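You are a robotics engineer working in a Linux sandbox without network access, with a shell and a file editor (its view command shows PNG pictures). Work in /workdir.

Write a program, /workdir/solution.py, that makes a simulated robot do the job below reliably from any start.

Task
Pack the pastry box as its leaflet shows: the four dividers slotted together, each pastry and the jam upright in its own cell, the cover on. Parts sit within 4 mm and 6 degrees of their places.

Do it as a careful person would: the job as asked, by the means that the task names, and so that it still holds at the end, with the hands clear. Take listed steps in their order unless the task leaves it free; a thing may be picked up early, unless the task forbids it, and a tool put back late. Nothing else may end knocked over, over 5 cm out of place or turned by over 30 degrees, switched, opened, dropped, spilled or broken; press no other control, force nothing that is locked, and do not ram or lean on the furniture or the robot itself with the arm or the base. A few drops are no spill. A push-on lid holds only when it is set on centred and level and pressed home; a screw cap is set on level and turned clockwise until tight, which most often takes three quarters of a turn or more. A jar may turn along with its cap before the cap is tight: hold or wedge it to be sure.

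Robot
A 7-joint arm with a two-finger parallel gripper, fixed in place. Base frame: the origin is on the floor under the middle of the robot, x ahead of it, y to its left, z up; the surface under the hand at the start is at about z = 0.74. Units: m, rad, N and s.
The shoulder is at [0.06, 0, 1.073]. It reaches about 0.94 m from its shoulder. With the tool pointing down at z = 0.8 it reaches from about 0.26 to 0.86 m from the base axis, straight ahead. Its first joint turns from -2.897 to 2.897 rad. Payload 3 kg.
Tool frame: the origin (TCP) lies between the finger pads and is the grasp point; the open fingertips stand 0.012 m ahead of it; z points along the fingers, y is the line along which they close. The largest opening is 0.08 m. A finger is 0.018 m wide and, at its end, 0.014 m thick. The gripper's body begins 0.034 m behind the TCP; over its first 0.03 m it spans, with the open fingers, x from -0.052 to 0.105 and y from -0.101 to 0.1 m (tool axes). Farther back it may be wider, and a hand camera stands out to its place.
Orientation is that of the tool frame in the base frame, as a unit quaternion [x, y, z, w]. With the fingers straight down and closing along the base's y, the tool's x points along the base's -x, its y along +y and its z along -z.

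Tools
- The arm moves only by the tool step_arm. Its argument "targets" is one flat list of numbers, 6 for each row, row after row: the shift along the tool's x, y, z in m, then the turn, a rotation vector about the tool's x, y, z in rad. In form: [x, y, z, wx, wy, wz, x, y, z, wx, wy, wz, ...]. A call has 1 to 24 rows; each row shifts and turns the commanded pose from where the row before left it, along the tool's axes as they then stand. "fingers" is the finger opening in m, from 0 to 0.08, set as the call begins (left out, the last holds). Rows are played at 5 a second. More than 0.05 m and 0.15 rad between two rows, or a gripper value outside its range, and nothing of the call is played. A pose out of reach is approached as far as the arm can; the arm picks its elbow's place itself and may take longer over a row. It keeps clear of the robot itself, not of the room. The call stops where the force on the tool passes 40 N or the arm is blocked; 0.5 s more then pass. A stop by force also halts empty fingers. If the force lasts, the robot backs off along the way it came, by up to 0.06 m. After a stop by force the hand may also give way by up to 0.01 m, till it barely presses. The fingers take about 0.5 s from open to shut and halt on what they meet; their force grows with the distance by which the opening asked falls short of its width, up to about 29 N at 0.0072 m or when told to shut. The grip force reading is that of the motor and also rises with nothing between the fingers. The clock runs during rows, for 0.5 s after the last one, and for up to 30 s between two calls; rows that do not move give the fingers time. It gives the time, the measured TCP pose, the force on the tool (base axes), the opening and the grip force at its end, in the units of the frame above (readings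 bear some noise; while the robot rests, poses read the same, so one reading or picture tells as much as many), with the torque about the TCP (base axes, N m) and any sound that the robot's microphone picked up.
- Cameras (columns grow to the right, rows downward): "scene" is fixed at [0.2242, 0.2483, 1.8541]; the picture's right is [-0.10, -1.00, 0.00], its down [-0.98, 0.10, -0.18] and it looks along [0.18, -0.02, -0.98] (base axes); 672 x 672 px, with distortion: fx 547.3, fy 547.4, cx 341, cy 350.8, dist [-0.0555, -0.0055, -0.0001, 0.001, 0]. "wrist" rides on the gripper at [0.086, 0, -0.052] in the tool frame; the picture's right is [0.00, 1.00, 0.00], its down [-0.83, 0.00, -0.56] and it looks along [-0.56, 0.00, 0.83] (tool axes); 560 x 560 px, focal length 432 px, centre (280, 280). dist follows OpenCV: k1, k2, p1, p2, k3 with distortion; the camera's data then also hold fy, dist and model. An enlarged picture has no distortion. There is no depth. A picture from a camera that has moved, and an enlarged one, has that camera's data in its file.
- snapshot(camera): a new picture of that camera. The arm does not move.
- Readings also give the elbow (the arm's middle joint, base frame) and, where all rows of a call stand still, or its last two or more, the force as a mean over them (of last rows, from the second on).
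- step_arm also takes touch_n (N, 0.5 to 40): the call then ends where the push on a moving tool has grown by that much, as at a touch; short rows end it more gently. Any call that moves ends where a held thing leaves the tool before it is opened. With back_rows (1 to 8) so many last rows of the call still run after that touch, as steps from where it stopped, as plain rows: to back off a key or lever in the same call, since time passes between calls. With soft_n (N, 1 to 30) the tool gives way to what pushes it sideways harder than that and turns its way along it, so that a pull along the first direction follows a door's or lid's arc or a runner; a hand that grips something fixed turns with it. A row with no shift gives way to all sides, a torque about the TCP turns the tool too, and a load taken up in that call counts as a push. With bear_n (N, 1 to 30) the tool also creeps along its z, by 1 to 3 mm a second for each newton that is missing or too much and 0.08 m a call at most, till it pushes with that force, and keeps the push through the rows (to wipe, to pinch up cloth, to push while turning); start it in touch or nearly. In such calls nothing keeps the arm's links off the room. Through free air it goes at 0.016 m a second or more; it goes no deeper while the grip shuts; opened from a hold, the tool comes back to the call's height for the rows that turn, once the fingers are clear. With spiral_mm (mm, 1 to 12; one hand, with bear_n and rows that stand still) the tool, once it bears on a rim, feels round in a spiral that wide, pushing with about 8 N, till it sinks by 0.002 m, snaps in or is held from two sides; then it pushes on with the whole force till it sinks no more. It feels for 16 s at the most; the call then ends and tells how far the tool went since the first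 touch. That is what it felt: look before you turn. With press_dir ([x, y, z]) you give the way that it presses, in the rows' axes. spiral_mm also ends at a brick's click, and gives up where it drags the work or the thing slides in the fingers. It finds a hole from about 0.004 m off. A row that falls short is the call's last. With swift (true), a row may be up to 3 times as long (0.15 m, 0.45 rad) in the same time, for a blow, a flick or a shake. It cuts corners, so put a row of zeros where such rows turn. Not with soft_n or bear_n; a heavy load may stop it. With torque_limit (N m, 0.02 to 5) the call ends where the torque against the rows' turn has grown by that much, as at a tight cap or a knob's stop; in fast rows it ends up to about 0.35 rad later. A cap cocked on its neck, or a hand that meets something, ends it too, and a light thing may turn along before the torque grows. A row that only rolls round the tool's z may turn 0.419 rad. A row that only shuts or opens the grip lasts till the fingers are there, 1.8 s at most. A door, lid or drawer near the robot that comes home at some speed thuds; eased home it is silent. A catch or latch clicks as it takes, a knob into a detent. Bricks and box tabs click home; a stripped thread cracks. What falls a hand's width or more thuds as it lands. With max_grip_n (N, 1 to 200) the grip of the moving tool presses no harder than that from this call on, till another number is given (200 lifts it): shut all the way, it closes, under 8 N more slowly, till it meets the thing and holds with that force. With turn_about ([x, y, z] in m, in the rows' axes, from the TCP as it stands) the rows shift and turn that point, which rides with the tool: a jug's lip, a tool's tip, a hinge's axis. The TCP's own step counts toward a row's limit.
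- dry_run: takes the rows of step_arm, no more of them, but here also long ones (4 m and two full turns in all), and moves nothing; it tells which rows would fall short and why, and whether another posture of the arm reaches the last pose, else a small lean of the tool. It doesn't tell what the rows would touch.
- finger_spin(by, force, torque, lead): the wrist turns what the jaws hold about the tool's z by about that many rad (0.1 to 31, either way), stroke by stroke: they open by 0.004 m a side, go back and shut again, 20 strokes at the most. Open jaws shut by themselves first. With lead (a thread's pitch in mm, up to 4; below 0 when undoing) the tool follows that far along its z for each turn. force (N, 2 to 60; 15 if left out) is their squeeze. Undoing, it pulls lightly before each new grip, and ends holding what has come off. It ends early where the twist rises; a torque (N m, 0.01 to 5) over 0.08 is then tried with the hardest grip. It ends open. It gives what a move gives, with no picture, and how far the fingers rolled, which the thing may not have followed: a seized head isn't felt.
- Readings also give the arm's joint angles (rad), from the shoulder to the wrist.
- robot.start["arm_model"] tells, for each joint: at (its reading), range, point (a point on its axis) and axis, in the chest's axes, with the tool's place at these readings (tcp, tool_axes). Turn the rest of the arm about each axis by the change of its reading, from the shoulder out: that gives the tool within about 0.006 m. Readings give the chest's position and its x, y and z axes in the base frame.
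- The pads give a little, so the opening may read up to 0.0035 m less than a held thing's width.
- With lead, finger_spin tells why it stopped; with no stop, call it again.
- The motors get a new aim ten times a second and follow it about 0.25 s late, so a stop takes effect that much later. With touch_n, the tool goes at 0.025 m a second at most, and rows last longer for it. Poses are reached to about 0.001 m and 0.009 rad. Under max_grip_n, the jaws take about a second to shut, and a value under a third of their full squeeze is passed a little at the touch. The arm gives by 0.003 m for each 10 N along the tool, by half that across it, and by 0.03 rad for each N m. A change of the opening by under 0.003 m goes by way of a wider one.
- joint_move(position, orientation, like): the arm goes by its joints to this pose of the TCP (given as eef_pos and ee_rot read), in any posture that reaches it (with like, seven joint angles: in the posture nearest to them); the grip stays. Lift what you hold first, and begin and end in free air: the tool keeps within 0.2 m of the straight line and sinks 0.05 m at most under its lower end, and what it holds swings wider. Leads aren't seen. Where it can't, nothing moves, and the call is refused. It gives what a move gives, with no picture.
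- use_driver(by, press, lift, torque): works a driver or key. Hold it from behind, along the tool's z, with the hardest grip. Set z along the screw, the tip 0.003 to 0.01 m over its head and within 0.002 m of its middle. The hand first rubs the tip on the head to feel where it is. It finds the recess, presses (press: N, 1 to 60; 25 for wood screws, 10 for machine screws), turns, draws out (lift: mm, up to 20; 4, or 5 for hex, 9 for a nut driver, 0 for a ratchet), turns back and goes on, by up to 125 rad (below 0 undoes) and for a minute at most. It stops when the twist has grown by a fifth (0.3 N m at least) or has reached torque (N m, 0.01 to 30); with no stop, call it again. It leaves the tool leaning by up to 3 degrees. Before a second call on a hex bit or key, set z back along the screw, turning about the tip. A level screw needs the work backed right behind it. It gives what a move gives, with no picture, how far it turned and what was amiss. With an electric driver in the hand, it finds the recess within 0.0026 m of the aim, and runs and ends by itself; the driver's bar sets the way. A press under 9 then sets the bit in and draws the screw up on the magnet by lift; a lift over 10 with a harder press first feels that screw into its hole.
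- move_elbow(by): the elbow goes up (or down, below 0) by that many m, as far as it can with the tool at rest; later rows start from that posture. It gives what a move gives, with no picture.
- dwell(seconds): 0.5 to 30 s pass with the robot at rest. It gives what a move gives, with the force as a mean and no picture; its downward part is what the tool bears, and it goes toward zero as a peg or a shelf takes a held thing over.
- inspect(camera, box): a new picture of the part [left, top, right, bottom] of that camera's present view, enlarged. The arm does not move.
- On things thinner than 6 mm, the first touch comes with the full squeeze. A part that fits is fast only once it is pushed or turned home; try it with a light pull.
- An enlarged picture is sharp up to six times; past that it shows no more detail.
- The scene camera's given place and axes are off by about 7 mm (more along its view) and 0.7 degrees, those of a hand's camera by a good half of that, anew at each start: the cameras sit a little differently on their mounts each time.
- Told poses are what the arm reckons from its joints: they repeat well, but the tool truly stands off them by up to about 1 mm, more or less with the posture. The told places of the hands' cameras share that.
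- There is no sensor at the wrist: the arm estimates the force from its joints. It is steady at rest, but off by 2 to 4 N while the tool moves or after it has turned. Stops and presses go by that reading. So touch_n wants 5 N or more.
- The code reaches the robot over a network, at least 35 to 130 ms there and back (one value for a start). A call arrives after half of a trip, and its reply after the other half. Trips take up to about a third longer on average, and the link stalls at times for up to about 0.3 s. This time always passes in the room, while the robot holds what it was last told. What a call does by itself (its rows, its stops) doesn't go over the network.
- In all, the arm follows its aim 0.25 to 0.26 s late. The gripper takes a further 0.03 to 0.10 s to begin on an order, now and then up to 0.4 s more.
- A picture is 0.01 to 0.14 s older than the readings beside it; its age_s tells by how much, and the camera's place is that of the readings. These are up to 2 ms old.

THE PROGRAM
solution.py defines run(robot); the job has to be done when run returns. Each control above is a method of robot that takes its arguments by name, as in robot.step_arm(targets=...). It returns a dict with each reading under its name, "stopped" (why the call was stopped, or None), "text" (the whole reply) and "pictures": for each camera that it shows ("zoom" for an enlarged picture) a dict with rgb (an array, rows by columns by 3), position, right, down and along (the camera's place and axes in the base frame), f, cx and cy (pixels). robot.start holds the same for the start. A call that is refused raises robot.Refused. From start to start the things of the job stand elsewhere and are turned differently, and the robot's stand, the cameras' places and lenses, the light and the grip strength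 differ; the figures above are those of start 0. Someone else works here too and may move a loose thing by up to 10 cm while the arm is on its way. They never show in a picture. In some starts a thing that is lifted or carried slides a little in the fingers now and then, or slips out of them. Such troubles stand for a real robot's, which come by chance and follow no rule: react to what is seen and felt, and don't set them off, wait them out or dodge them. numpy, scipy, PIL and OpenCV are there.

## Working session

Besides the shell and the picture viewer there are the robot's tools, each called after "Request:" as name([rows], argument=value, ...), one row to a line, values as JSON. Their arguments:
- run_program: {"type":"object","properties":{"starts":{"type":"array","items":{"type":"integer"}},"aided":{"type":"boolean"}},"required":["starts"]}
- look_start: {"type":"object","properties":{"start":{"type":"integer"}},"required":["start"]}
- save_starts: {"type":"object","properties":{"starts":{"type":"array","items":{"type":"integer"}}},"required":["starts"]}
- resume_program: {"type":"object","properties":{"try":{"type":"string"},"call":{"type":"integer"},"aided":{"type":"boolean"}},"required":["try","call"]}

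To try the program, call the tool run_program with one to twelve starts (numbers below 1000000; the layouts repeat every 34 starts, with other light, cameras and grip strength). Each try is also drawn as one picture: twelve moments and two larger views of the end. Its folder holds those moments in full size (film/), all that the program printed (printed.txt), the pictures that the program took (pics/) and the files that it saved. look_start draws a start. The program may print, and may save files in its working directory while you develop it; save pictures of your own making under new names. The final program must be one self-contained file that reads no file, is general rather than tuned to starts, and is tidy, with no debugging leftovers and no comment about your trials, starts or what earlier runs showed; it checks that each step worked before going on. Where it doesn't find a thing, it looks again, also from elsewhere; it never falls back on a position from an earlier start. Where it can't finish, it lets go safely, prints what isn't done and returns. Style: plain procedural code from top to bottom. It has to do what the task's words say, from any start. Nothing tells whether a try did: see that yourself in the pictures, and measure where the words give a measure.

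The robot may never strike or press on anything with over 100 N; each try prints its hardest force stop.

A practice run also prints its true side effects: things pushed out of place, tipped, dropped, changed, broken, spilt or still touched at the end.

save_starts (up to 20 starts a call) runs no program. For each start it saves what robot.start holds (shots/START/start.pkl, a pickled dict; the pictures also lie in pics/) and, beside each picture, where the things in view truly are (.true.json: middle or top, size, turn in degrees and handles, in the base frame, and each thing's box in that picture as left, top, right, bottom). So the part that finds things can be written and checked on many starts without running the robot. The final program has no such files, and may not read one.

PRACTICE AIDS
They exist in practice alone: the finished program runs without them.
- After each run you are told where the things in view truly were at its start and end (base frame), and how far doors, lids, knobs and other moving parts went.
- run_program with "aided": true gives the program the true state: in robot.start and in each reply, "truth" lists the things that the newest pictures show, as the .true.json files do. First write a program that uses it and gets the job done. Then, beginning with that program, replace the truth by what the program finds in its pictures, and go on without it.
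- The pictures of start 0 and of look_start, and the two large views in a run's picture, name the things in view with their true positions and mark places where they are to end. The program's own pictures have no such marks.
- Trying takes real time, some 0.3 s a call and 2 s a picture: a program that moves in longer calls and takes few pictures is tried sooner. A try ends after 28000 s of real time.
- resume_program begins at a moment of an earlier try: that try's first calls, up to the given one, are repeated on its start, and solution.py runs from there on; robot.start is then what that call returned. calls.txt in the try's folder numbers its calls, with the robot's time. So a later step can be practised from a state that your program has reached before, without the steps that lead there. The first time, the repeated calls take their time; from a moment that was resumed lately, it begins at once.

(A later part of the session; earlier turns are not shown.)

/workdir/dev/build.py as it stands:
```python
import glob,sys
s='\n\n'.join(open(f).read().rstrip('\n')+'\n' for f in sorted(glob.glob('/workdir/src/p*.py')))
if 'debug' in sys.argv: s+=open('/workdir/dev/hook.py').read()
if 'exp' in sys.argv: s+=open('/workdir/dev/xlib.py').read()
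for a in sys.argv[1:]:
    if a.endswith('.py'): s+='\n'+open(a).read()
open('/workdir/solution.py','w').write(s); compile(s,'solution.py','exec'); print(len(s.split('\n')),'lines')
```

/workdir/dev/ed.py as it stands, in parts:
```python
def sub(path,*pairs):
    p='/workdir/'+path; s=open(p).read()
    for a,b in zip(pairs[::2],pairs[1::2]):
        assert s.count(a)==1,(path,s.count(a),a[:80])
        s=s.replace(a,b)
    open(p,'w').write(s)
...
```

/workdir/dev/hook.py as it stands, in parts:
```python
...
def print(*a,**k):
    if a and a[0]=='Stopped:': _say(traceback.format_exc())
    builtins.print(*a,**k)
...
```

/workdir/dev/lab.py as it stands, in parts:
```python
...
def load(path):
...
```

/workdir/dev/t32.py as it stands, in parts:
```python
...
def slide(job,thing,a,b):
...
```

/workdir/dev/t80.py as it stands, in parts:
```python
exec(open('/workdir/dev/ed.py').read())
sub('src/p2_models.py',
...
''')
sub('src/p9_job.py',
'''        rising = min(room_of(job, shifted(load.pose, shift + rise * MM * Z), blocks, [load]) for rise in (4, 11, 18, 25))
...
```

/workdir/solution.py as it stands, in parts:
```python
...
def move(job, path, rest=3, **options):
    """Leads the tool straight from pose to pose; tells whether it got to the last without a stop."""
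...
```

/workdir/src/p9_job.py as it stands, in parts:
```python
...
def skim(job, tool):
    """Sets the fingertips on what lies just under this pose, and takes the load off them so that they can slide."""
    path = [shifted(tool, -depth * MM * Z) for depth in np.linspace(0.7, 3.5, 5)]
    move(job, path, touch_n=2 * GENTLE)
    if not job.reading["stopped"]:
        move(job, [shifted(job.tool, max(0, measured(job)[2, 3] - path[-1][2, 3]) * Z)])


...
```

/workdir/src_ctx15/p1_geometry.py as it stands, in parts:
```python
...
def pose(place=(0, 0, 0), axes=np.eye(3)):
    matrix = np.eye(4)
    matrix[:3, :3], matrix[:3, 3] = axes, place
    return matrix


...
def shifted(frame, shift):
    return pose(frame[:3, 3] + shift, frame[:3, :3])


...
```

```bash
cd /workdir; for d in runs/040_start*; do echo $d; grep -E "grasp (True|False)|stand_up|put_away|SABOTAGE (drop)|dividers 0.* 0.* 0.* 0" $d/debug.txt | cut -c1-110; done; cat dev/verify.py
```

```text
runs/040_start5750
 77  184   = grasp True gap 2.2 (7s)
105  228   = grasp True gap 2.2 (7s)
111  238   SABOTAGE drop long divider mode 0 roll 0.22
139  324   = grasp True gap 4.7 (10s)
166  370   = grasp True gap 19.4 (12s)
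211  490   = grasp True gap 19.4 (12s)
231  522   = stand_up True gap 2.2 long @[139 705 805] m0.93 s0.91 err[-0 -0 -0] 0deg (30s)
259  568   = grasp True gap 2.2 (9s)
284  610   = grasp True gap 2.2 (8s)
302  638     dividers 0.81/0.73 0.74/0.88 0.88/0.80 0.68/0.86
runs/040_start5803
 63  195   = grasp True gap 2.2 (7s)
 96  252   = grasp True gap 19.2 (10s)
118  289   = stand_up True gap 2.5 long @[317 600 805] m0.91 s0.89 err[2 -1 -8] -0deg (30s)
142  332   = grasp True gap 2.2 (8s)
148  342   SABOTAGE drop short divider mode 0 roll 0.38
174  426   = grasp True gap 2.2 (8s)
203  477   = grasp True gap 19.2 (11s)
222  506   = stand_up True gap 2.2 short@[406 689 805] m0.86 s0.88 err[0 0 -0] -0deg (25s)
237  530     dividers 0.82/0.76 0.74/0.94 0.79/0.85 0.80/0.71
runs/040_start5834
 51  135   = grasp True gap 2.2 (6s)
 78  182   = grasp True gap 2.2 (7s)
105  231   = grasp True gap 2.2 (7s)
131  277   = grasp True gap 2.2 (8s)
137  286   SABOTAGE drop short divider mode 0 roll 0.38
164  377   = grasp True gap 4.6 (8s)
188  420   = grasp True gap 19.4 (10s)
231  536   = grasp True gap 19.4 (11s)
251  569   = stand_up True gap 2.4 short@[137 704 805] m0.92 s0.92 err[-2 1 0] 0deg (27s)
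263  589     dividers 0.92/0.84 0.77/0.88 0.79/0.95 0.86/0.80
runs/040_start5837
 61  193   = grasp True gap 2.4 (7s)
 90  250   = grasp False gap 30.9 (11s)
105  286   = grasp False gap 30.9 (14s)
119  317   = grasp False gap 30.9 (10s)
133  348   = grasp True gap 19.3 (12s)
153  383   = stand_up True gap 2.4 long @[316 598 805] m0.92 s0.91 err[-1 1 0] -0deg (29s)
175  424   = grasp True gap 2.4 (8s)
199  464   = grasp True gap 2.4 (8s)
205  474   SABOTAGE drop short divider mode 0 roll 0.38
237  569   = grasp True gap 19.3 (11s)
256  598   = stand_up True gap 2.4 short@[405 688 805] m0.89 s0.92 err[0 0 -0] -0deg (24s)
273  625     dividers 0.80/0.89 0.78/0.87 0.79/0.80 0.77/0.84
runs/040_start5861
 54  129   = grasp True gap 2.3 (6s)
 60  138   SABOTAGE drop long divider mode 1 roll 0.38
 88  227   = grasp True gap 2.3 (9s)
113  270   = grasp True gap 19.4 (8s)
158  390   = grasp True gap 19.4 (10s)
177  421   = stand_up True gap 2.3 long @[360 554 805] m0.92 s0.91 err[-1 1 -0] -0deg (23s)
204  464   = grasp True gap 2.3 (8s)
232  508   = grasp True gap 2.3 (8s)
245  528     dividers 0.64/0.76 0.89/0.77 0.76/0.95 0.71/0.86
runs/040_start5871
 84  233   = grasp True gap 2.5 (8s)
 90  243   SABOTAGE drop long divider mode 1 roll 0.38
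120  336   = grasp True gap 19.3 (9s)
142  372   = stand_up True gap 2.5 long @[316 598 806] m0.92 s0.89 err[1 -1 -8] 0deg (28s)
164  416   = grasp True gap 2.5 (11s)
189  464   = grasp True gap 19.3 (11s)
232  587   = grasp True gap 19.3 (10s)
252  622   = stand_up True gap 2.5 long @[406 689 805] m0.91 s0.91 err[80 14 56] 5deg tilt90 (25s)
274  661   = grasp True gap 2.5 (7s)
300  704   = grasp True gap 2.5 (7s)
316  730     dividers 0.89/0.95 0.77/0.84 0.70/0.93 0.80/0.80
exec(open('/workdir/dev/lab.py').read())
import json
def pic(f):
    j=json.load(open(f[:-3]+'json')); j['rgb']=cv2.imread(f)[:,:,::-1]; j.setdefault('f',j.get('fx'))
    R=np.array([j[k] for k in('right','down','along')]).T@MOUNT[:3,:3].T
    v=new_view(j,np.array(j['position'])-R@np.array([.0863,0,-.051]),.08); v.rgb=j['rgb']; v.n=os.path.basename(f)[:3]; return v
ims=[]
for d in sorted(sum([glob.glob('/workdir/runs/%s*'%a) for a in sys.argv[1:]],[])):
    F=sorted(glob.glob(d+'/pics/*_wrist.png'),key=lambda f:int(os.path.basename(f).split('_')[0])); first=[pic(f) for f in F[1:14]]
    job=SimpleNamespace(mount=MOUNT.copy(),things=[],doubt=.004,table=.74,held=None,lost=[],neutral=np.median([v.usual for v in first[:5]],axis=0))
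    mid=np.mean([(lambda e:e[:3,3]+e[:3,2]*(.75-e[2,3])/e[2,2])(eye(job,v)) for v in [pic(F[-1])]],axis=0)
    discover(job,first[:5],mid,.25,['box']); box=known(job,'box'); calibrate(job,box,first); job.doubt=.001; read_heading(job,box,first[5:])
    P=places_in_box()[:-1]; good=[]
    for f in F[::-1][:30]:
        v=pic(f); b=fit(job,new_thing('box',box.pose),[v],12*MM); job.things=[b]
        if b.match>.5 and b.seen>.6 and eye(job,v)[2,3]>.93 and np.linalg.norm(project(job,v,(b.pose[:3,3]+.02*Z)[None])[0]-280)<25: good.append(v)
        elif good and len(good)<2: good=[]
        job.things=[]
        if len(good)==2: break
    if len(good)<2: print(os.path.basename(d),'no views'); continue
    job.things=[box]; fit(job,box,good,12*MM); T=[new_thing(p.kind,box.pose@p.pose) for p in P]; job.things+=T
    fit(job,box,good,3*MM); out=[]
    for _ in range(2):
        for p,t in zip(P,T): fit(job,t,good,(5 if t.kind in PASTRIES else 2)*MM)
    for p,t in zip(P,T):
        l=inverse(box.pose@p.pose)@t.pose; per=MODELS[t.kind].period
        out.append((np.linalg.norm(l[:2,3])/MM,abs(np.degrees(wrap(bearing(l[:3,0]),per))) if per else 0,t.match,t.kind))
    w=[max(out,key=lambda o:o[0]),max(out,key=lambda o:o[1]),min(out,key=lambda o:o[2])]
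    print(os.path.basename(d),[v.n for v in good],'worst %.1f mm (%s), %.1f deg (%s), match %.2f (%s)'%(w[0][0],w[0][3],w[1][1],w[1][3],w[2][2],w[2][3]),flush=True)
    v=max(good,key=lambda v:-eye(job,v)[2,2]); xs,ys=np.meshgrid(np.arange(-110,110,.55),np.arange(95,-95,-.55))
    px=project(job,v,apply(box.pose,np.dstack([xs,ys,xs*0+23])*MM)).astype(np.float32)
    ims.append(label(cv2.remap(np.ascontiguousarray(v.rgb[:,:,::-1]),px,None,cv2.INTER_CUBIC),os.path.basename(d)))
sheet('/workdir/view/a.png',ims,4)
```

```bash
cd /workdir && python - <<'EOF'
import pickle,numpy as np,glob
np.set_printoptions(precision=4,suppress=True,linewidth=200)
for d in sorted(glob.glob('runs/040_start*')):
    L=pickle.load(open(d+'/calls.pkl','rb'))
    for i,(n,k,r) in enumerate(L):
        if n=='step_arm' and k.get('touch_n')==12 and len(k['targets'])==48:
            a=L[i-1][2]; b=L[i+1][2]; c=L[i+2][2]; e=L[i+3][2]
            print(d[-4:],i,'before z%.4f F%.1f'%(a['eef_pos'][2],a['wrist_force'][2]),'| cmd %.1f press z%.4f F%.1f'%(sum(k['targets'][2::6])*1000,r['eef_pos'][2],r['wrist_force'][2]),(r['stopped'] or '')[:50],'| back %.1f z%.4f F%.1f'%(sum(L[i+1][1]['targets'][2::6])*1000,b['eef_pos'][2],b['wrist_force'][2]),'| shut z%.4f F%.1f gap%.1f'%(c['eef_pos'][2],c['wrist_force'][2],c['finger_gap']*1000),'gap%.1f'%(e['finger_gap']*1000))
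EOF
awk '$1>=80 && $1<=135' runs/040_start5837/debug.txt | cut -c1-200
```

```text
5750 163 before z0.7548 F-0.6 | cmd 3.4 press z0.7539 F4.7  | back -2.5 z0.7540 F0.6 | shut z0.7540 F0.5 gap19.4 gap19.4
5750 208 before z0.7538 F1.8 | cmd 3.5 press z0.7523 F4.0  | back -2.0 z0.7524 F-1.3 | shut z0.7526 F-3.1 gap19.4 gap19.4
5803 93 before z0.7565 F1.4 | cmd 3.5 press z0.7538 F2.0  | back -0.8 z0.7539 F0.2 | shut z0.7539 F-0.7 gap19.2 gap19.2
5803 200 before z0.7615 F1.3 | cmd 3.1 press z0.7595 F-0.1  | back -0.8 z0.7594 F0.0 | shut z0.7595 F0.1 gap19.2 gap19.2
5834 185 before z0.7631 F0.2 | cmd 3.6 press z0.7600 F0.0  | back -0.6 z0.7600 F0.1 | shut z0.7600 F0.1 gap19.4 gap19.4
5834 228 before z0.7533 F-0.5 | cmd 3.3 press z0.7521 F5.2  | back -1.9 z0.7522 F1.0 | shut z0.7522 F0.5 gap19.4 gap19.4
5837 86 before z0.7568 F0.5 | cmd 3.7 press z0.7557 F5.8  | back -2.9 z0.7559 F1.4 | shut z0.7560 F2.7 gap0.0 gap30.9
5837 101 before z0.7567 F-0.4 | cmd 3.7 press z0.7561 F4.9  | back -3.3 z0.7563 F-0.8 | shut z0.7563 F-0.7 gap0.0 gap30.9
5837 115 before z0.7565 F0.0 | cmd 3.6 press z0.7560 F5.9  | back -3.2 z0.7560 F-1.6 | shut z0.7559 F-0.9 gap0.0 gap30.9
5837 130 before z0.7569 F1.1 | cmd 3.8 press z0.7545 F4.5  | back -1.7 z0.7547 F-0.3 | shut z0.7547 F-0.7 gap19.3 gap19.3
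5837 234 before z0.7623 F1.2 | cmd 3.5 press z0.7590 F0.6  | back -0.1 z0.7590 F0.2 | shut z0.7590 F1.0 gap19.3 gap19.3
5861 110 before z0.7618 F1.2 | cmd 3.6 press z0.7583 F-0.4  | back -0.1 z0.7583 F-0.8 | shut z0.7583 F-1.2 gap19.4 gap19.4
5861 155 before z0.7536 F1.1 | cmd 3.4 press z0.7523 F6.0  | back -2.0 z0.7523 F0.2 | shut z0.7523 F0.2 gap19.4 gap19.4
5871 117 before z0.7559 F1.6 | cmd 3.5 press z0.7539 F2.2  | back -1.4 z0.7540 F-0.2 | shut z0.7540 F-0.2 gap19.3 gap19.3
5871 186 before z0.7651 F-1.5 | cmd 3.5 press z0.7614 F2.1  | back 0.0 z0.7613 F1.9 | shut z0.7613 F1.7 gap19.3 gap19.3
5871 229 before z0.7545 F-0.2 | cmd 3.6 press z0.7522 F3.9  | back -1.5 z0.7523 F2.0 | shut z0.7523 F1.2 gap19.3 gap19.3
 80  231   = side_step True 
 80  231   grasp long @[272 622 743] m0.91 s0.90 err[1 -1 1] -0deg tilt93 u14 tip-5 across90 lean3 spin-1.9 r0.65 cost3.4 gap31 TUMBLED90 PARK[0.315 0.597] t90
 82  235     refit approach True long @[271 623 743] m0.87 s0.78 err[0 -0 1] -1deg tilt93 moved 0.8 0.0
 82  235     refit approach True long @[272 622 743] m0.85 s0.89 err[1 -1 1] -1deg tilt93 moved 0.4 0.0
 82  235     refit approach True cover@[171 501 740] m0.75 s0.57 err[-0 -1 0] -0deg moved 0.1 0.0
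 88  247     TRUE long divider now [0.267, 0.618, 0.742] -42.0 90 nearest old 6 mm
 90  250   = grasp False gap 30.9 (11s)
 90  250 fill 1 long divider ---------- real 303s
 90  250   = side_step True 
 94  261   refit refresh True long @[268 618 743] m0.93 s0.91 err[0 -0 2] 0deg tilt90 moved 5.8 1.1
 94  261   = side_step True 
 94  261   grasp long @[268 618 743] m0.93 s0.91 err[0 -0 2] 0deg tilt90 u14 tip-5 across90 lean3 spin-2.0 r0.65 cost3.5 gap31 TUMBLED90 PARK[0.316 0.597] t90
 97  270     refit approach True long @[268 619 743] m0.86 s0.79 err[-0 1 2] 0deg tilt90 moved 1.3 0.3
 97  270     refit approach True long @[268 618 743] m0.79 s0.91 err[0 -0 2] 0deg tilt90 moved 1.1 0.1
 97  270     refit approach True cover@[171 501 740] m0.71 s0.48 err[-0 -1 0] -0deg moved 0.1 0.0
105  286   = grasp False gap 30.9 (14s)
105  286 fill 1 long divider ---------- real 324s
105  286   = side_step True 
109  297   refit refresh True long @[264 614 743] m0.95 s0.91 err[0 -1 2] -0deg tilt90 moved 5.6 1.3
109  297   = side_step True 
109  297   grasp long @[264 614 743] m0.95 s0.91 err[0 -1 2] -0deg tilt90 u14 tip-5 across90 lean3 spin1.2 r0.64 cost2.7 gap31 TUMBLED90 PARK[0.324 0.589] t90
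111  301     refit approach True long @[264 614 743] m0.89 s0.92 err[0 -1 2] -0deg tilt90 moved 0.1 0.1
111  301     refit approach True long @[264 614 743] m0.93 s0.92 err[0 -1 2] -0deg tilt90 moved 0.1 0.0
111  301     refit approach True cover@[170 501 740] m0.71 s0.50 err[-1 -1 0] 0deg moved 0.1 0.0
117  314     TRUE long divider now [0.258, 0.609, 0.741] -45.0 90 nearest old 8 mm
119  317   = grasp False gap 30.9 (10s)
119  317 fill 1 long divider ---------- real 341s
119  317   = side_step True 
123  327   refit refresh True long @[259 609 743] m0.67 s0.91 err[1 -0 2] 1deg tilt90 moved 7.8 0.7
123  327   = side_step True 
123  327   grasp long @[259 609 743] m0.67 s0.91 err[1 -0 2] 1deg tilt90 u0 tip-5 across90 lean3 spin1.1 r0.64 cost1.8 gap31 TUMBLED90 PARK[0.315 0.598] t90
126  335     refit approach True long @[258 608 743] m0.87 s0.82 err[0 -1 2] 0deg tilt90 moved 1.1 0.7
126  335     refit approach True long @[258 608 743] m0.92 s0.91 err[0 -1 2] 0deg tilt90 moved 0.4 0.0
126  335     refit approach True cover@[170 501 740] m0.72 s0.61 err[-1 -1 0] -0deg moved 0.1 0.0
133  348   = grasp True gap 19.3 (12s)
```

```bash
cd /workdir && python - <<'EOF'
exec(open('dev/ed.py').read())
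sub('src/p9_job.py','''    """Sets the fingertips on what lies just under this pose, and takes the load off them so that they can slide."""
''','''    """Sets the fingertips on what lies just under this pose. A level hand takes the load off them again, so that
    they slide; a slanting one keeps it, to follow its higher finger down the step."""
''','''    if not job.reading["stopped"]:
        move(job, [shifted(job.tool, max(0''','''    if abs(tool[2, 1]) < 0.02 and not job.reading["stopped"]:
        move(job, [shifted(job.tool, max(0''')
EOF
python dev/build.py && python dev/unused.py; grep -c '.\{121,\}' solution.py; wc -l solution.py; head -40 solution.py; cat src/p1_geometry.py | sed -n 40,93p
```

```text
2274 lines
unused func run
unused field tag 351
unused field None 1421
0
2273 solution.py
"""Packs the pastry box: long dividers, short dividers, three rows of pastries, cover.

Everything is found with the hand camera, by fitting models of the things to the edges in its
pictures. Lengths are in metres, but the models' tables are written in millimetres.
"""
import functools
import itertools
from types import SimpleNamespace

import cv2
import numpy as np
from scipy import ndimage
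from scipy.spatial import ConvexHull
from scipy.spatial.transform import Rotation

MM = 0.001
X, Y, Z = np.eye(3)
CORNERS = np.array(list(itertools.product((-1, 1), repeat=3)))


# ---------------------------------------------------------------- geometry

def turn(vector):
    return Rotation.from_rotvec(vector).as_matrix()


def turn_of(axes):
    return Rotation.from_matrix(axes).as_rotvec()


def pose(place=(0, 0, 0), axes=np.eye(3)):
    matrix = np.eye(4)
    matrix[:3, :3], matrix[:3, 3] = axes, place
    return matrix


def inverse(frame):
    return pose(-frame[:3, :3].T @ frame[:3, 3], frame[:3, :3].T)



def apply(frame, points):
    return np.asarray(points) @ frame[:3, :3].T + frame[:3, 3]


def shifted(frame, shift):
    return pose(frame[:3, 3] + shift, frame[:3, :3])


def turned_round(frame):
    return frame @ pose(axes=turn(np.pi * Z))


def between(a, b, share):
    axes = turn(turn_of(a[:3, :3])) @ turn(share * turn_of(a[:3, :3].T @ b[:3, :3]))
    return pose(a[:3, 3] + share * (b[:3, 3] - a[:3, 3]), axes)


def unit(vectors):
    return vectors / np.maximum(np.linalg.norm(vectors, axis=-1, keepdims=True), 1e-12)


def wrap(angle, period=2 * np.pi):
    return (angle + period / 2) % period - period / 2


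def bearing(vector):
    return np.arctan2(vector[1], vector[0])


def level(angle):
    return np.array([np.cos(angle), np.sin(angle), 0.0])


def apart(a, b):
    """Distance and angle between two poses."""
    return np.linalg.norm(a[:3, 3] - b[:3, 3]), np.linalg.norm(turn_of(a[:3, :3].T @ b[:3, :3]))


def spread(a, b):
    """Distance between two poses as seen from above."""
    return np.linalg.norm(a[:2, 3] - b[:2, 3])


def swing(a, b):
    """The shortest turn that takes direction a to direction b."""
    axis = np.cross(a, b)
    return turn(unit(axis) * np.arctan2(np.linalg.norm(axis), a @ b))


def corners(frame, blocks):
    return apply(frame, (blocks[:, None, :3] + CORNERS * blocks[:, None, 3:]).reshape(-1, 3))
```

```bash
cd /workdir && sed -n 140,339p src/p6_plans.py; grep -n "#" solution.py | cut -c1-170
```

```text
        above, back = (min(room_for_hand(job, shifted(tool, d * way), gap, without)
                           for d in (0.012, 0.025, 0.045, 0.07)) for way in (Z, -tool[:3, 2]))
        total = cost + narrow + tightness(min(room, above))
        if best is None or total < best.cost:
            best = SimpleNamespace(gap=gap, way=-tool[:3, 2] if back > min(room, above) - MM else Z, cost=total)
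        if room > 5 * MM:
            break
    return best if best and best.cost < np.inf else None


def like_poses(kind, goal, grip):
    """The poses at the goal that look alike."""
    if kind == "cover" or goal[2, 2] < 0.99:
        turns = [0]
    elif MODELS[kind].period:
        turns = np.arange(0, 6.28, MODELS[kind].period)
    else:
        turns = np.arange(8) * np.pi / 4 - bearing(grip.held[:3, 1])
    return [goal @ pose(axes=turn(angle * Z)) for angle in turns]


def laying(job, thing, grip, goal):
    """Where the tool lets go of the thing so that it ends at the goal, or None."""
    gap, without, best = grip.width + (6 if thing.kind in PASTRIES else 8) * MM, [thing], None
    firm = without + [other for other in job.things if other.kind not in PASTRIES]
    for end in like_poses(thing.kind, goal, grip):
        tool = end @ grip.held
        cost = strain(tool)
        if cost > 1:
            continue
        cost += 0.3 * apart(tool, job.tool)[1] if job.held else 0
        drop, most = 0, (14 if ground(job, end[:3, 3]) > job.table + 2 * MM else 34) * MM * (thing.kind in PASTRIES)
        least = 1.9 * MM if most else 0.9 * MM
        while drop <= most and (room := room_for_hand(job, shifted(tool, drop * Z), gap, without)) < least:
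            drop += 1.1 * least - room
        if drop > most:
            continue
        above = min(room_for_hand(job, shifted(tool, (drop + d) * Z), gap, without) for d in (0.008, 0.025, 0.05))
        beside = room_of(job, shifted(tool, drop * Z), finger_blocks(gap), firm) - MM if most else room
        cost += drop / (10 * MM) + tightness(min(above, beside))
        if cost < (best.cost if best else np.inf):
            best = SimpleNamespace(end=end, tool=shifted(tool, drop * Z), gap=gap, drop=drop, cost=cost)
    return best


def best_plan(job, things, goal, limit=np.inf):
    """The best way to bring one of the things to the goal in a single move, or None."""
    best = None
    for thing in things:
        for grip in grips_of(job, thing):
            if grip.cost > limit:
                break
            take = grip.true and not is_spoilt(thing, grip) and taking(job, thing, grip)
            lay = take and grip.cost + take.cost < limit and laying(job, thing, grip, goal)
            if lay and grip.cost + take.cost + lay.cost < limit:
                limit = grip.cost + take.cost + lay.cost
                best = SimpleNamespace(thing=thing, grip=grip, take=take, spot=None, cost=limit)
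    return best


def takings(job, thing):
    """The few best ways to take a thing, each unlike the others, whatever comes after."""
    plans = []
    for source in (grips_of, pinches) if thing.kind in PASTRIES else (grips_of,):
        for grip in () if plans else source(job, thing):
            if take := not is_spoilt(thing, grip) and taking(job, thing, grip):
                plans.append(SimpleNamespace(thing=thing, grip=grip, take=take, spot=None, cost=grip.cost + take.cost))
            if len(plans) > 40:
                break
    plans.sort(key=lambda plan: plan.cost)
    unlike = []
    for plan in plans:
        differences = (apart(plan.grip.pose, other.grip.pose) for other in unlike)
        if all(far > 25 * MM or angle > 0.1 for far, angle in differences):
            unlike.append(plan)
    return unlike[:4 if thing.kind in PASTRIES else 8]


def twist_to(thing, goal):
    """The least turn about the vertical after which a thing faces as at its goal."""
    period = MODELS[thing.kind].period
    return wrap(bearing(goal[:3, 0]) - bearing(thing.pose[:3, 0]), period) if period else 0


def nudging(job, thing, goal):
    """A plan to slide a pastry to the middle of its cell, closing on it the way that it is most off, or None."""
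    plans, error, twist = [], apply(inverse(thing.pose), goal[:3, 3]), abs(twist_to(thing, goal))
    for (across, width, overturn), flip in itertools.product(CAGES[thing.kind], (-90, 90)):
        tool = pose(35.4 * MM * Z, downward(np.radians(across + flip)))
        grip = SimpleNamespace(pose=tool, width=width * MM, overturn=overturn)
        if take := not is_spoilt(thing, grip) and taking(job, thing, grip):
            cost = take.cost - 2 * abs(error @ tool[:3, 1]) / MM - 30 * twist / overturn
            plans.append(SimpleNamespace(thing=thing, grip=grip, take=take, spot=None, cost=cost))
    return min(plans, key=lambda plan: plan.cost, default=None)


def free_spots(job, thing):
    """Places on the counter, among the known things and well within reach, with the most room first."""
    hull = cv2.convexHull(np.float32([other.pose[:2, 3] for other in job.things]))
    pad, spots = np.array([(0, 0, 20, 22, 22, 20)]) * MM, []
    for side, radius in itertools.product(job.side + np.arange(-1.2, 1.2, 0.05), np.arange(0.38, 0.75, 0.03)):
        spot = SHOULDER * (1, 1, 0) + radius * level(side)
        if cv2.pointPolygonTest(hull, tuple(spot[:2]), True) > (-0.045 if thing.kind == "cover" else -0.01):
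            spot = pose(spot + ground(job, spot) * Z)
            room = room_of(job, spot, pad, [thing])
            if room > 8 * MM and spot[2, 3] < job.table + 1.5 * MM:
                spots.append((0.1 * spread(spot, thing.pose) + 0.3 * max(0, 0.47 - radius)
                              - min(room, MODELS[thing.kind].size + 0.015), spot))
    return [spot for _, spot in sorted(spots, key=lambda spot: spot[0])[:12 if thing.kind in PASTRIES else 30]]


def releases(thing, grip):
    """How a thing may stand on level ground as this grip lets go of it: upright, or as nearly as can be.
    A flat divider stays flat, and drops a little."""
    found = [(0, 0, MODELS[thing.kind].rests[0])] if thing.kind not in PASTRIES or is_upright(thing) else []
    if is_flat(thing):
        found = [(0, 0, pose(5 * MM * Z, turn(np.sign(thing.pose[2, 1]) * np.pi / 2 * X)))]
    for cost, drop, lean in zip(lean_costs(grip.held), DROPS, LEANS) if thing.kind in PASTRIES else ():
        axes = lean @ grip.held[:3, :3].T
        found.append((cost + 0.01, drop, pose(np.r_[-(axes @ WAIST)[:2], -(crust(thing.kind) @ axes[2]).min()], axes)))
    found.sort(key=lambda it: it[0])
    return [SimpleNamespace(cost=cost, drop=drop, rest=rest) for cost, drop, rest in found]


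def parking(job, thing, grip, release, spots, helps=None):
    """The best free place where the thing can be laid from this grip, and where it helps the job on."""
    start, spoilt, ends, found = thing.pose, thing.spoilt, [], None
    for (rank, spot), angle in itertools.product(enumerate(spots), np.arange(0, 6.28, np.pi / 6)):
        end = spot @ pose(axes=turn((bearing(start[:3, 0]) + angle) * Z)) @ release.rest
        lay = (strain(end @ grip.held) < 0.6 and room_of(job, end, MODELS[thing.kind].blocks, [thing]) > 8 * MM
               and laying(job, thing, grip, end))
        if lay and lay.cost < 2 + release.drop / (10 * MM):
            ends.append((lay.cost + 0.05 * rank + 0.05 * abs(wrap(angle)), end))
    for _, end in sorted(ends, key=lambda it: it[0]):
        thing.pose, thing.spoilt = shifted(end, -3.5 * MM * is_flat(thing) * Z), []
        if helps is None or release.cost or helps():
            found = end
            break
    thing.pose, thing.spoilt = start, spoilt
    return found


def leaning_spot(job, thing, grip):
    """Where a flat divider is let go so that it leans on the ends of the rack's rails, top edge up."""
    rack, up = known(job, "rack"), np.sign(thing.pose[2, 1]) * Z
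    for along, side in itertools.product((0, 12, -12), (-1, 1)) if rack else ():
        end = rack.pose @ pose(np.array([along, side * 64.3, 10.5]) * MM, np.c_[np.cross(up, -side * Y), up, -side * Y])
        tool = pose(apply(end, grip.held[0, 3] * X) + 8 * MM * Z, (end @ grip.held)[:3, :3])
        if (room_of(job, shifted(end, -9 * MM * Z), MODELS[thing.kind].blocks, [thing, rack]) > 4 * MM
                and room_for_hand(job, tool, 36 * MM, [thing]) > 0 and laying(job, thing, grip, end)):
            return end
    return None


def standing_up(job, thing):
    """A plan that leans a flat divider against the rack, or None."""
    for grip in grips_of(job, thing) if is_flat(thing) else ():
        take = grip.true and not is_spoilt(thing, grip) and taking(job, thing, grip)
        if take and (spot := leaning_spot(job, thing, grip)) is not None:
            return SimpleNamespace(thing=thing, grip=grip, take=take, spot=spot, cost=grip.cost + take.cost)
    return None


def can_stand(job, thing):
    """Whether a thing, if it is a flat divider, would find room at the rack to be stood up."""
    return not is_flat(thing) or any(grip.true and leaning_spot(job, thing, grip) is not None
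                                     for grip in grips_of(job, thing))


def setting_aside(job, thing, helps):
    """A plan that sets the thing down elsewhere, as upright as can be, or None."""
    if plan := standing_up(job, thing):
        return plan
    spots, options = free_spots(job, thing), []
    for plan in takings(job, thing):
        ways = releases(thing, plan.grip)[:1 if is_upright(thing) else 20]
        options += [(plan.cost + release.cost - ways[0].cost, plan, release) for release in ways]
    for _, plan, release in sorted(options, key=lambda option: option[0]):
        plan.spot = parking(job, thing, plan.grip, release, spots, helps)
        if plan.spot is not None:
            return plan
    return None


def side_step(job, things, goal, movable):
    """A plan that sets one of the things down where it can be gripped better, or clears a neighbour away."""
    def is_ready():
        return standing_up(job, thing) if is_flat(thing) else goal is None or best_plan(job, [thing], goal, limit=2.5)

    for thing in things:
        if can_stand(job, thing) and (plan := setting_aside(job, thing, is_ready)):
            return plan
    for thing in things:
        need, near = (takings, 0.08 + MODELS[thing.kind].size) if can_stand(job, thing) else (can_stand, np.inf)
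        for other in () if need(job, thing) else sorted(movable, key=lambda other: spread(other.pose, thing.pose)):
            cleared = SimpleNamespace(**vars(job) | {"things": [it for it in job.things if it is not other]})
            if (other is not thing and spread(other.pose, thing.pose) < near + MODELS[other.kind].size
                    and need(cleared, thing) and (plan := setting_aside(job, other, lambda: need(job, thing)))):
                return plan
    return None
21:# ---------------------------------------------------------------- geometry
94:# ---------------------------------------------------------------- models of the things
96:# How brightness, redness and yellowness change across an edge, from the thing outward:
97:# three weights for the signed changes, three for changes either way.
119:# How far a divider's slots are from its middle, and whether they open upward or downward in the box.
122:# Spots of the print that are lighter than the spots half a turn from them.
126:# A pastry's top and foot: the height, and the ranges of how deep its dark lines are, how red and how yellow it is.
372:# ---------------------------------------------------------------- fitting models to pictures
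655:# ---------------------------------------------------------------- searching pictures for things
1013:# ---------------------------------------------------------------- room for the hand, and reach
1087:# ---------------------------------------------------------------- choosing grips
1089:# For each kind: directions across which it can be held (degrees), its width there, the height
1090:# that the fingertips come down to, and how much worse that hold is than the best. From ROUGH on,
1091:# the thing may shift as the fingers close, so that such a hold serves only to set it aside.
1106:# A roll in its cell can be taken only so high up that it slips easily.
1109:# What is hard to lift from its cell is slid between half-shut fingers: directions, widths,
1110:# and how much farther the hand has to turn than the pastry shall.
1116:# How the tool may lean to let go of a pastry that had fallen over, and how far that then has to drop.
1428:# ---------------------------------------------------------------- moving and looking
1600:# ---------------------------------------------------------------- keeping track of the things
1811:# ---------------------------------------------------------------- taking and laying
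2128:# ---------------------------------------------------------------- the job
```

```bash
cd /workdir && python - <<'EOF'
import re,glob
for f in glob.glob('src/p*.py'):
    s=open(f).read(); t=re.sub(r'\n{4,}','\n\n\n',s)
    if s!=t: open(f,'w').write(t); print('fixed',f)
EOF
python dev/build.py && python -c "
import re
s=open('/workdir/solution.py').read(); print(len(re.findall(r'\n{4,}',s)), 'open(' in s, s.count('print('), [l for l in s.split('\n') if l.endswith(' ')][:3])"; python -m pyflakes solution.py 2>&1 | head; cp solution.py solution_clean3.py; rm -rf src_ctx16; cp -r src src_ctx16
```

```text
2274 lines
0 False 2 []
python3.13: No module named pyflakes
```

Request:
run_program(starts=[17001,17002,17004,17007,17008,17009,17010,17012,17014,17015,17018,17023])

```text
start 17001: the program ran to its end; ended at 684 s after 377 calls; force stops 0; side effects: none; picture: runs/041_start17001/film.png
truly, at the start (base frame, m): pastry box middle [0.435, 0.373, 0.752], turned -10.0 degrees; long divider middle [0.293, 0.576, 0.752], turned -45.0 degrees; short divider middle [0.336, 0.619, 0.752], turned -45.0 degrees; long divider middle [0.315, 0.598, 0.752], turned -45.0 degrees; short divider middle [0.357, 0.64, 0.752], turned -45.0 degrees; mini chocolate roll middle [0.284, 0.276, 0.755], turned 64.0 degrees; mini cinnamon swirl middle [0.827, 0.233, 0.755], turned -48.0 degrees; mini croissant middle [0.397, 0.14, 0.756], turned 51.0 degrees; mini brioche middle [0.709, 0.107, 0.761], turned -59.0 degrees; mini jam pot middle [0.663, 0.192, 0.762], turned 159.0 degrees; mini brioche middle [0.527, -0.016, 0.759], turned 131.0 degrees; mini croissant middle [0.559, 0.193, 0.757], turned -1.0 degrees; mini cinnamon swirl middle [0.675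, -0.004, 0.755], turned -175.0 degrees; mini chocolate roll middle [0.578, -0.052, 0.755], turned -124.0 degrees; box cover middle [0.16, 0.505, 0.78], turned 85.0 degrees; leaflet middle [0.644, 0.581, 0.873], turned -40.0 degrees
truly, at the end (base frame, m): pastry box middle [0.434, 0.373, 0.752], turned -10.0 degrees; box cover middle [0.434, 0.373, 0.782], turned -10.0 degrees; leaflet middle [0.644, 0.581, 0.873], turned -40.0 degrees; pastry pan middle [0.617, 0.14, 0.753], turned -45.0 degrees
The box is packed.

start 17002: the program ran to its end; ended at 800 s after 400 calls; force stops 0; side effects: none; picture: runs/041_start17002/film.png
truly, at the start (base frame, m): pastry box middle [0.427, 0.41, 0.752], turned -44.0 degrees; long divider middle [0.293, 0.647, 0.752], turned -45.0 degrees; short divider middle [0.336, 0.689, 0.752], turned -45.0 degrees; long divider middle [0.428, 0.67, 0.75], turned -45.0 degrees; short divider middle [0.357, 0.711, 0.752], turned -45.0 degrees; mini chocolate roll middle [0.241, 0.383, 0.755], turned 60.0 degrees; mini cinnamon swirl middle [0.506, 0.211, 0.756], turned -100.0 degrees; mini croissant middle [0.574, 0.173, 0.757], turned -9.0 degrees; mini brioche middle [0.585, 0.468, 0.759], turned 62.0 degrees; mini jam pot middle [0.614, 0.106, 0.762], turned -45.0 degrees; mini brioche middle [0.474, 0.113, 0.759], turned -76.0 degrees; mini croissant middle [0.599, 0.015, 0.756], turned -75.0 degrees; mini cinnamon swirl middle [0.757, 0.115, 0.755], turned -81.0 degrees; mini chocolate roll middle [0.581, 0.285, 0.757], turned -122.0 degrees; box cover middle [0.166, 0.562, 0.779], turned 116.0 degrees
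truly, at the end (base frame, m): pastry box middle [0.427, 0.411, 0.752], turned -44.0 degrees; box cover middle [0.427, 0.412, 0.782], turned -44.0 degrees; leaflet middle [0.605, 0.677, 0.873], turned -49.0 degrees; pastry pan middle [0.617, 0.211, 0.753], turned -45.0 degrees
The box is packed.

start 17004: the program ran to its end; ended at 826 s after 433 calls; force stops 0; side effects: none; picture: runs/041_start17004/film.png
truly, at the start (base frame, m): pastry box middle [0.239, 0.438, 0.752], turned 72.0 degrees; long divider middle [0.114, 0.719, 0.75], turned -43.0 degrees; short divider middle [0.194, 0.76, 0.752], turned -45.0 degrees; long divider middle [0.173, 0.739, 0.752], turned -45.0 degrees; short divider middle [0.216, 0.781, 0.752], turned -45.0 degrees; mini chocolate roll middle [0.291, 0.21, 0.755], turned 177.0 degrees; mini cinnamon swirl middle [0.358, 0.281, 0.756], turned -4.0 degrees; mini croissant middle [0.507, 0.112, 0.756], turned -36.0 degrees; mini brioche middle [0.392, 0.136, 0.759], turned 162.0 degrees; mini jam pot middle [0.662, 0.388, 0.761], turned -171.0 degrees; mini brioche middle [0.437, 0.076, 0.759], turned 140.0 degrees; mini croissant middle [0.523, 0.373, 0.757], turned -62.0 degrees; mini cinnamon swirl middle [0.507, 0.257, 0.756], turned -177.0 degrees; mini chocolate roll middle [0.479, 0.488, 0.755], turned 53.0 degrees; box cover middle [-0.021, 0.663, 0.779], turned 46.0 degrees; pastry pan middle [0.475, 0.281, 0.753], turned -45.0 degrees
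truly, at the end (base frame, m): pastry box middle [0.24, 0.438, 0.752], turned 71.0 degrees; box cover middle [0.239, 0.438, 0.782], turned 72.0 degrees; pastry pan middle [0.475, 0.281, 0.753], turned -45.0 degrees; leaflet middle [0.515, 0.674, 0.873], turned -41.0 degrees
Not in place: chocolate roll

start 17007: the program ran to its end; ended at 891 s after 464 calls; force stops 0; side effects: none; picture: runs/041_start17007/film.png
truly, at the start (base frame, m): pastry box middle [0.401, 0.339, 0.752], turned -129.0 degrees; long divider middle [0.293, 0.647, 0.752], turned -45.0 degrees; short divider middle [0.336, 0.689, 0.752], turned -45.0 degrees; long divider middle [0.315, 0.668, 0.752], turned -45.0 degrees; short divider middle [0.357, 0.711, 0.752], turned -45.0 degrees; mini chocolate roll middle [0.436, 0.167, 0.755], turned 87.0 degrees; mini cinnamon swirl middle [0.404, 0.548, 0.755], turned -147.0 degrees; mini croissant middle [0.741, 0.303, 0.756], turned 101.0 degrees; mini brioche middle [0.622, 0.123, 0.761], turned 96.0 degrees; mini jam pot middle [0.685, 0.076, 0.761], turned -26.0 degrees; mini brioche middle [0.579, 0.42, 0.759], turned 36.0 degrees; mini croissant middle [0.563, 0.031, 0.756], turned 114.0 degrees; mini cinnamon swirl middle [0.683, 0.167, 0.756], turned 134.0 degrees; mini chocolate roll middle [0.507, 0.496, 0.755], turned 151.0 degrees; box cover middle [0.186, 0.524, 0.779], turned -90.0 degrees; pastry pan middle [0.617, 0.211, 0.753], turned -45.0 degrees
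truly, at the end (base frame, m): pastry box middle [0.402, 0.338, 0.752], turned -129.0 degrees; box cover middle [0.403, 0.338, 0.782], turned -129.0 degrees; pastry pan middle [0.616, 0.211, 0.753], turned -45.0 degrees; leaflet middle [0.659, 0.626, 0.873], turned -54.0 degrees
The box is packed.

start 17008: the program ran to its end; ended at 934 s after 461 calls; force stops 0; side effects: none; picture: runs/041_start17008/film.png
truly, at the start (base frame, m): pastry box middle [0.417, 0.25, 0.752], turned 129.0 degrees; long divider middle [0.33, 0.49, 0.75], turned -44.0 degrees; short divider middle [0.371, 0.583, 0.752], turned -45.0 degrees; long divider middle [0.35, 0.562, 0.752], turned -45.0 degrees; short divider middle [0.392, 0.605, 0.752], turned -45.0 degrees; mini chocolate roll middle [0.617, -0.095, 0.755], turned 55.0 degrees; mini cinnamon swirl middle [0.538, 0.347, 0.755], turned 155.0 degrees; mini croissant middle [0.504, 0.494, 0.756], turned 128.0 degrees; mini brioche middle [0.648, 0.095, 0.761], turned -139.0 degrees; mini jam pot middle [0.754, 0.13, 0.762], turned -38.0 degrees; mini brioche middle [0.517, -0.012, 0.759], turned 137.0 degrees; mini croissant middle [0.857, 0.244, 0.756], turned -34.0 degrees; mini cinnamon swirl middle [0.85, 0.071, 0.755], turned 82.0 degrees; mini chocolate roll middle [0.643, 0.212, 0.757], turned 171.0 degrees; box cover middle [0.219, 0.45, 0.779], turned -45.0 degrees; pastry pan middle [0.652, 0.105, 0.753], turned -45.0 degrees
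truly, at the end (base frame, m): pastry box middle [0.418, 0.249, 0.752], turned 129.0 degrees; box cover middle [0.417, 0.249, 0.782], turned 129.0 degrees; pastry pan middle [0.652, 0.105, 0.753], turned -45.0 degrees; leaflet middle [0.714, 0.503, 0.873], turned -41.0 degrees
The box is packed.

start 17009: the program ran to its end; ended at 748 s after 400 calls; force stops 0; side effects: none; picture: runs/041_start17009/film.png
truly, at the start (base frame, m): pastry box middle [0.428, 0.357, 0.752], turned -42.0 degrees; long divider middle [0.293, 0.576, 0.752], turned -45.0 degrees; short divider middle [0.336, 0.619, 0.752], turned -45.0 degrees; long divider middle [0.315, 0.598, 0.752], turned -45.0 degrees; short divider middle [0.357, 0.64, 0.752], turned -45.0 degrees; mini chocolate roll middle [0.56, -0.046, 0.755], turned -146.0 degrees; mini cinnamon swirl middle [0.347, 0.228, 0.755], turned 177.0 degrees; mini croissant middle [0.702, 0.011, 0.756], turned -143.0 degrees; mini brioche middle [0.626, 0.352, 0.759], turned 21.0 degrees; mini jam pot middle [0.623, 0.252, 0.762], turned 91.0 degrees; mini brioche middle [0.395, 0.171, 0.759], turned -77.0 degrees; mini croissant middle [0.76, 0.271, 0.756], turned 6.0 degrees; mini cinnamon swirl middle [0.617, 0.14, 0.756], turned 5.0 degrees; mini chocolate roll middle [0.541, 0.101, 0.757], turned -159.0 degrees; box cover middle [0.21, 0.47, 0.779], turned 31.0 degrees; pastry pan middle [0.617, 0.14, 0.753], turned -45.0 degrees
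truly, at the end (base frame, m): pastry box middle [0.43, 0.36, 0.752], turned -42.0 degrees; box cover middle [0.43, 0.362, 0.782], turned -42.0 degrees; leaflet middle [0.593, 0.593, 0.873], turned -48.0 degrees; pastry pan middle [0.617, 0.14, 0.753], turned -45.0 degrees
The box is packed.

start 17010: the program ran to its end; ended at 736 s after 376 calls; force stops 0; side effects: none; picture: runs/041_start17010/film.png
truly, at the start (base frame, m): pastry box middle [0.322, 0.485, 0.752], turned 58.0 degrees; long divider middle [0.152, 0.718, 0.752], turned -45.0 degrees; short divider middle [0.194, 0.76, 0.752], turned -45.0 degrees; long divider middle [0.318, 0.725, 0.75], turned -43.0 degrees; short divider middle [0.216, 0.781, 0.752], turned -45.0 degrees; mini chocolate roll middle [0.535, 0.143, 0.755], turned 52.0 degrees; mini cinnamon swirl middle [0.449, 0.306, 0.756], turned -103.0 degrees; mini croissant middle [0.593, 0.28, 0.757], turned 86.0 degrees; mini brioche middle [0.165, 0.418, 0.759], turned 125.0 degrees; mini jam pot middle [0.209, 0.322, 0.761], turned -79.0 degrees; mini brioche middle [0.374, 0.146, 0.759], turned -11.0 degrees; mini croissant middle [0.39, 0.252, 0.757], turned 161.0 degrees; mini cinnamon swirl middle [0.724, 0.397, 0.755], turned 75.0 degrees; mini chocolate roll middle [0.677, 0.457, 0.755], turned 170.0 degrees; box cover middle [0.062, 0.576, 0.779], turned -166.0 degrees
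truly, at the end (base frame, m): pastry box middle [0.323, 0.487, 0.752], turned 58.0 degrees; box cover middle [0.323, 0.486, 0.782], turned 58.0 degrees; leaflet middle [0.486, 0.734, 0.873], turned -46.0 degrees; pastry pan middle [0.475, 0.281, 0.753], turned -45.0 degrees
The box is packed.

start 17012: the program ran to its end; ended at 716 s after 373 calls; force stops 0; side effects: none; picture: runs/041_start17012/film.png
truly, at the start (base frame, m): pastry box middle [0.467, 0.375, 0.752], turned -45.0 degrees; long divider middle [0.305, 0.584, 0.75], turned -45.0 degrees; short divider middle [0.371, 0.654, 0.752], turned -45.0 degrees; long divider middle [0.35, 0.633, 0.752], turned -45.0 degrees; short divider middle [0.392, 0.675, 0.752], turned -45.0 degrees; mini chocolate roll middle [0.425, 0.209, 0.755], turned 156.0 degrees; mini cinnamon swirl middle [0.327, 0.3, 0.755], turned 146.0 degrees; mini croissant middle [0.629, 0.4, 0.756], turned 138.0 degrees; mini brioche middle [0.613, 0.078, 0.761], turned 113.0 degrees; mini jam pot middle [0.722, 0.125, 0.762], turned 151.0 degrees; mini brioche middle [0.56, 0.023, 0.759], turned -179.0 degrees; mini croissant middle [0.82, 0.287, 0.756], turned 51.0 degrees; mini cinnamon swirl middle [0.613, 0.258, 0.756], turned 4.0 degrees; mini chocolate roll middle [0.757, 0.178, 0.757], turned -37.0 degrees; box cover middle [0.226, 0.485, 0.779], turned -130.0 degrees; pastry pan middle [0.652, 0.175, 0.753], turned -45.0 degrees
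truly, at the end (base frame, m): pastry box middle [0.467, 0.375, 0.752], turned -45.0 degrees; box cover middle [0.467, 0.375, 0.782], turned -45.0 degrees; pastry pan middle [0.652, 0.175, 0.753], turned -45.0 degrees; leaflet middle [0.689, 0.623, 0.873], turned -47.0 degrees
The box is packed.

start 17014: the program ran to its end; ended at 783 s after 400 calls; force stops 0; side effects: none; picture: runs/041_start17014/film.png
truly, at the start (base frame, m): pastry box middle [0.413, 0.502, 0.752], turned -38.0 degrees; long divider middle [0.203, 0.606, 0.75], turned -54.0 degrees; short divider middle [0.265, 0.689, 0.752], turned -45.0 degrees; long divider middle [0.217, 0.693, 0.752], turned -49.0 degrees; short divider middle [0.286, 0.711, 0.752], turned -45.0 degrees; mini chocolate roll middle [0.547, 0.323, 0.757], turned -114.0 degrees; mini cinnamon swirl middle [0.665, 0.334, 0.755], turned 16.0 degrees; mini croissant middle [0.33, 0.185, 0.756], turned 147.0 degrees; mini brioche middle [0.251, 0.437, 0.759], turned 22.0 degrees; mini jam pot middle [0.593, 0.016, 0.761], turned -65.0 degrees; mini brioche middle [0.583, 0.141, 0.761], turned 58.0 degrees; mini croissant middle [0.357, 0.268, 0.756], turned -6.0 degrees; mini cinnamon swirl middle [0.459, 0.218, 0.756], turned 124.0 degrees; mini chocolate roll middle [0.535, 0.086, 0.757], turned -137.0 degrees; box cover middle [0.097, 0.519, 0.779], turned -49.0 degrees; pastry pan middle [0.546, 0.211, 0.753], turned -45.0 degrees
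truly, at the end (base frame, m): pastry box middle [0.413, 0.502, 0.752], turned -38.0 degrees; box cover middle [0.413, 0.501, 0.782], turned -38.0 degrees; leaflet middle [0.594, 0.645, 0.873], turned -44.0 degrees; pastry pan middle [0.546, 0.21, 0.753], turned -45.0 degrees
The box is packed.

start 17015: the program ran to its end; ended at 766 s after 396 calls; force stops 0; side effects: none; picture: runs/041_start17015/film.png
truly, at the start (base frame, m): pastry box middle [0.446, 0.399, 0.752], turned -45.0 degrees; long divider middle [0.329, 0.612, 0.752], turned -45.0 degrees; short divider middle [0.371, 0.654, 0.752], turned -45.0 degrees; long divider middle [0.35, 0.633, 0.752], turned -45.0 degrees; short divider middle [0.392, 0.675, 0.752], turned -45.0 degrees; mini chocolate roll middle [0.45, 0.196, 0.755], turned -138.0 degrees; mini cinnamon swirl middle [0.361, 0.245, 0.755], turned 129.0 degrees; mini croissant middle [0.672, 0.098, 0.757], turned 31.0 degrees; mini brioche middle [0.626, -0.006, 0.759], turned -98.0 degrees; mini jam pot middle [0.554, 0.158, 0.762], turned 19.0 degrees; mini brioche middle [0.774, 0.095, 0.759], turned -112.0 degrees; mini croissant middle [0.829, 0.153, 0.756], turned -154.0 degrees; mini cinnamon swirl middle [0.839, 0.318, 0.755], turned 91.0 degrees; mini chocolate roll middle [0.701, 0.342, 0.755], turned -35.0 degrees; box cover middle [0.209, 0.525, 0.779], turned 129.0 degrees; pastry pan middle [0.652, 0.175, 0.753], turned -45.0 degrees
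truly, at the end (base frame, m): pastry box middle [0.447, 0.4, 0.752], turned -45.0 degrees; box cover middle [0.447, 0.4, 0.782], turned -45.0 degrees; leaflet middle [0.69, 0.61, 0.873], turned -53.0 degrees; pastry pan middle [0.652, 0.175, 0.753], turned -45.0 degrees
The box is packed.

start 17018: the program ran to its end; ended at 820 s after 428 calls; force stops 0; side effects: none; picture: runs/041_start17018/film.png
truly, at the start (base frame, m): pastry box middle [0.534, 0.235, 0.752], turned 92.0 degrees; long divider middle [0.615, 0.5, 0.752], turned -90.0 degrees; short divider middle [0.675, 0.5, 0.752], turned -90.0 degrees; long divider middle [0.645, 0.5, 0.752], turned -90.0 degrees; short divider middle [0.705, 0.5, 0.752], turned -90.0 degrees; mini chocolate roll middle [0.71, -0.161, 0.755], turned 18.0 degrees; mini cinnamon swirl middle [0.698, 0.086, 0.755], turned -1.0 degrees; mini croissant middle [0.677, 0.267, 0.756], turned -94.0 degrees; mini brioche middle [0.374, 0.159, 0.759], turned 178.0 degrees; mini jam pot middle [0.727, -0.095, 0.761], turned -94.0 degrees; mini brioche middle [0.373, 0.029, 0.759], turned 174.0 degrees; mini croissant middle [0.503, 0.059, 0.757], turned -143.0 degrees; mini cinnamon swirl middle [0.612, 0.013, 0.756], turned 31.0 degrees; mini chocolate roll middle [0.489, -0.094, 0.757], turned 175.0 degrees; box cover middle [0.478, 0.466, 0.779], turned 4.0 degrees
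truly, at the end (base frame, m): pastry box middle [0.534, 0.236, 0.752], turned 93.0 degrees; box cover middle [0.535, 0.236, 0.782], turned 92.0 degrees; pastry pan middle [0.525, -0.023, 0.753], turned -90.0 degrees; leaflet middle [0.873, 0.216, 0.873], turned -80.0 degrees
The box is packed.

start 17023: the program ran to its end; ended at 1039 s after 512 calls; force stops 0; side effects: none; picture: runs/041_start17023/film.png
truly, at the start (base frame, m): pastry box middle [0.396, 0.359, 0.752], turned -146.0 degrees; long divider middle [0.271, 0.623, 0.742], turned -40.0 degrees; short divider middle [0.371, 0.654, 0.752], turned -45.0 degrees; long divider middle [0.315, 0.667, 0.752], turned -48.0 degrees; short divider middle [0.392, 0.675, 0.752], turned -45.0 degrees; mini chocolate roll middle [0.617, -0.021, 0.755], turned -22.0 degrees; mini cinnamon swirl middle [0.601, 0.226, 0.756], turned -54.0 degrees; mini croissant middle [0.449, 0.146, 0.756], turned 93.0 degrees; mini brioche middle [0.673, 0.421, 0.759], turned -2.0 degrees; mini jam pot middle [0.709, 0.121, 0.762], turned 156.0 degrees; mini brioche middle [0.742, 0.302, 0.759], turned -60.0 degrees; mini croissant middle [0.537, 0.166, 0.757], turned -51.0 degrees; mini cinnamon swirl middle [0.539, 0.449, 0.755], turned -139.0 degrees; mini chocolate roll middle [0.88, 0.258, 0.755], turned 174.0 degrees; box cover middle [0.171, 0.502, 0.779], turned -45.0 degrees; feed shelf middle [0.065, 0.673, 0.75], turned 45.0 degrees
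truly, at the end (base frame, m): pastry box middle [0.396, 0.36, 0.752], turned -146.0 degrees; box cover middle [0.395, 0.36, 0.782], turned -146.0 degrees; pastry pan middle [0.652, 0.175, 0.753], turned -45.0 degrees; leaflet middle [0.702, 0.595, 0.873], turned -45.0 degrees
The box is packed.
```

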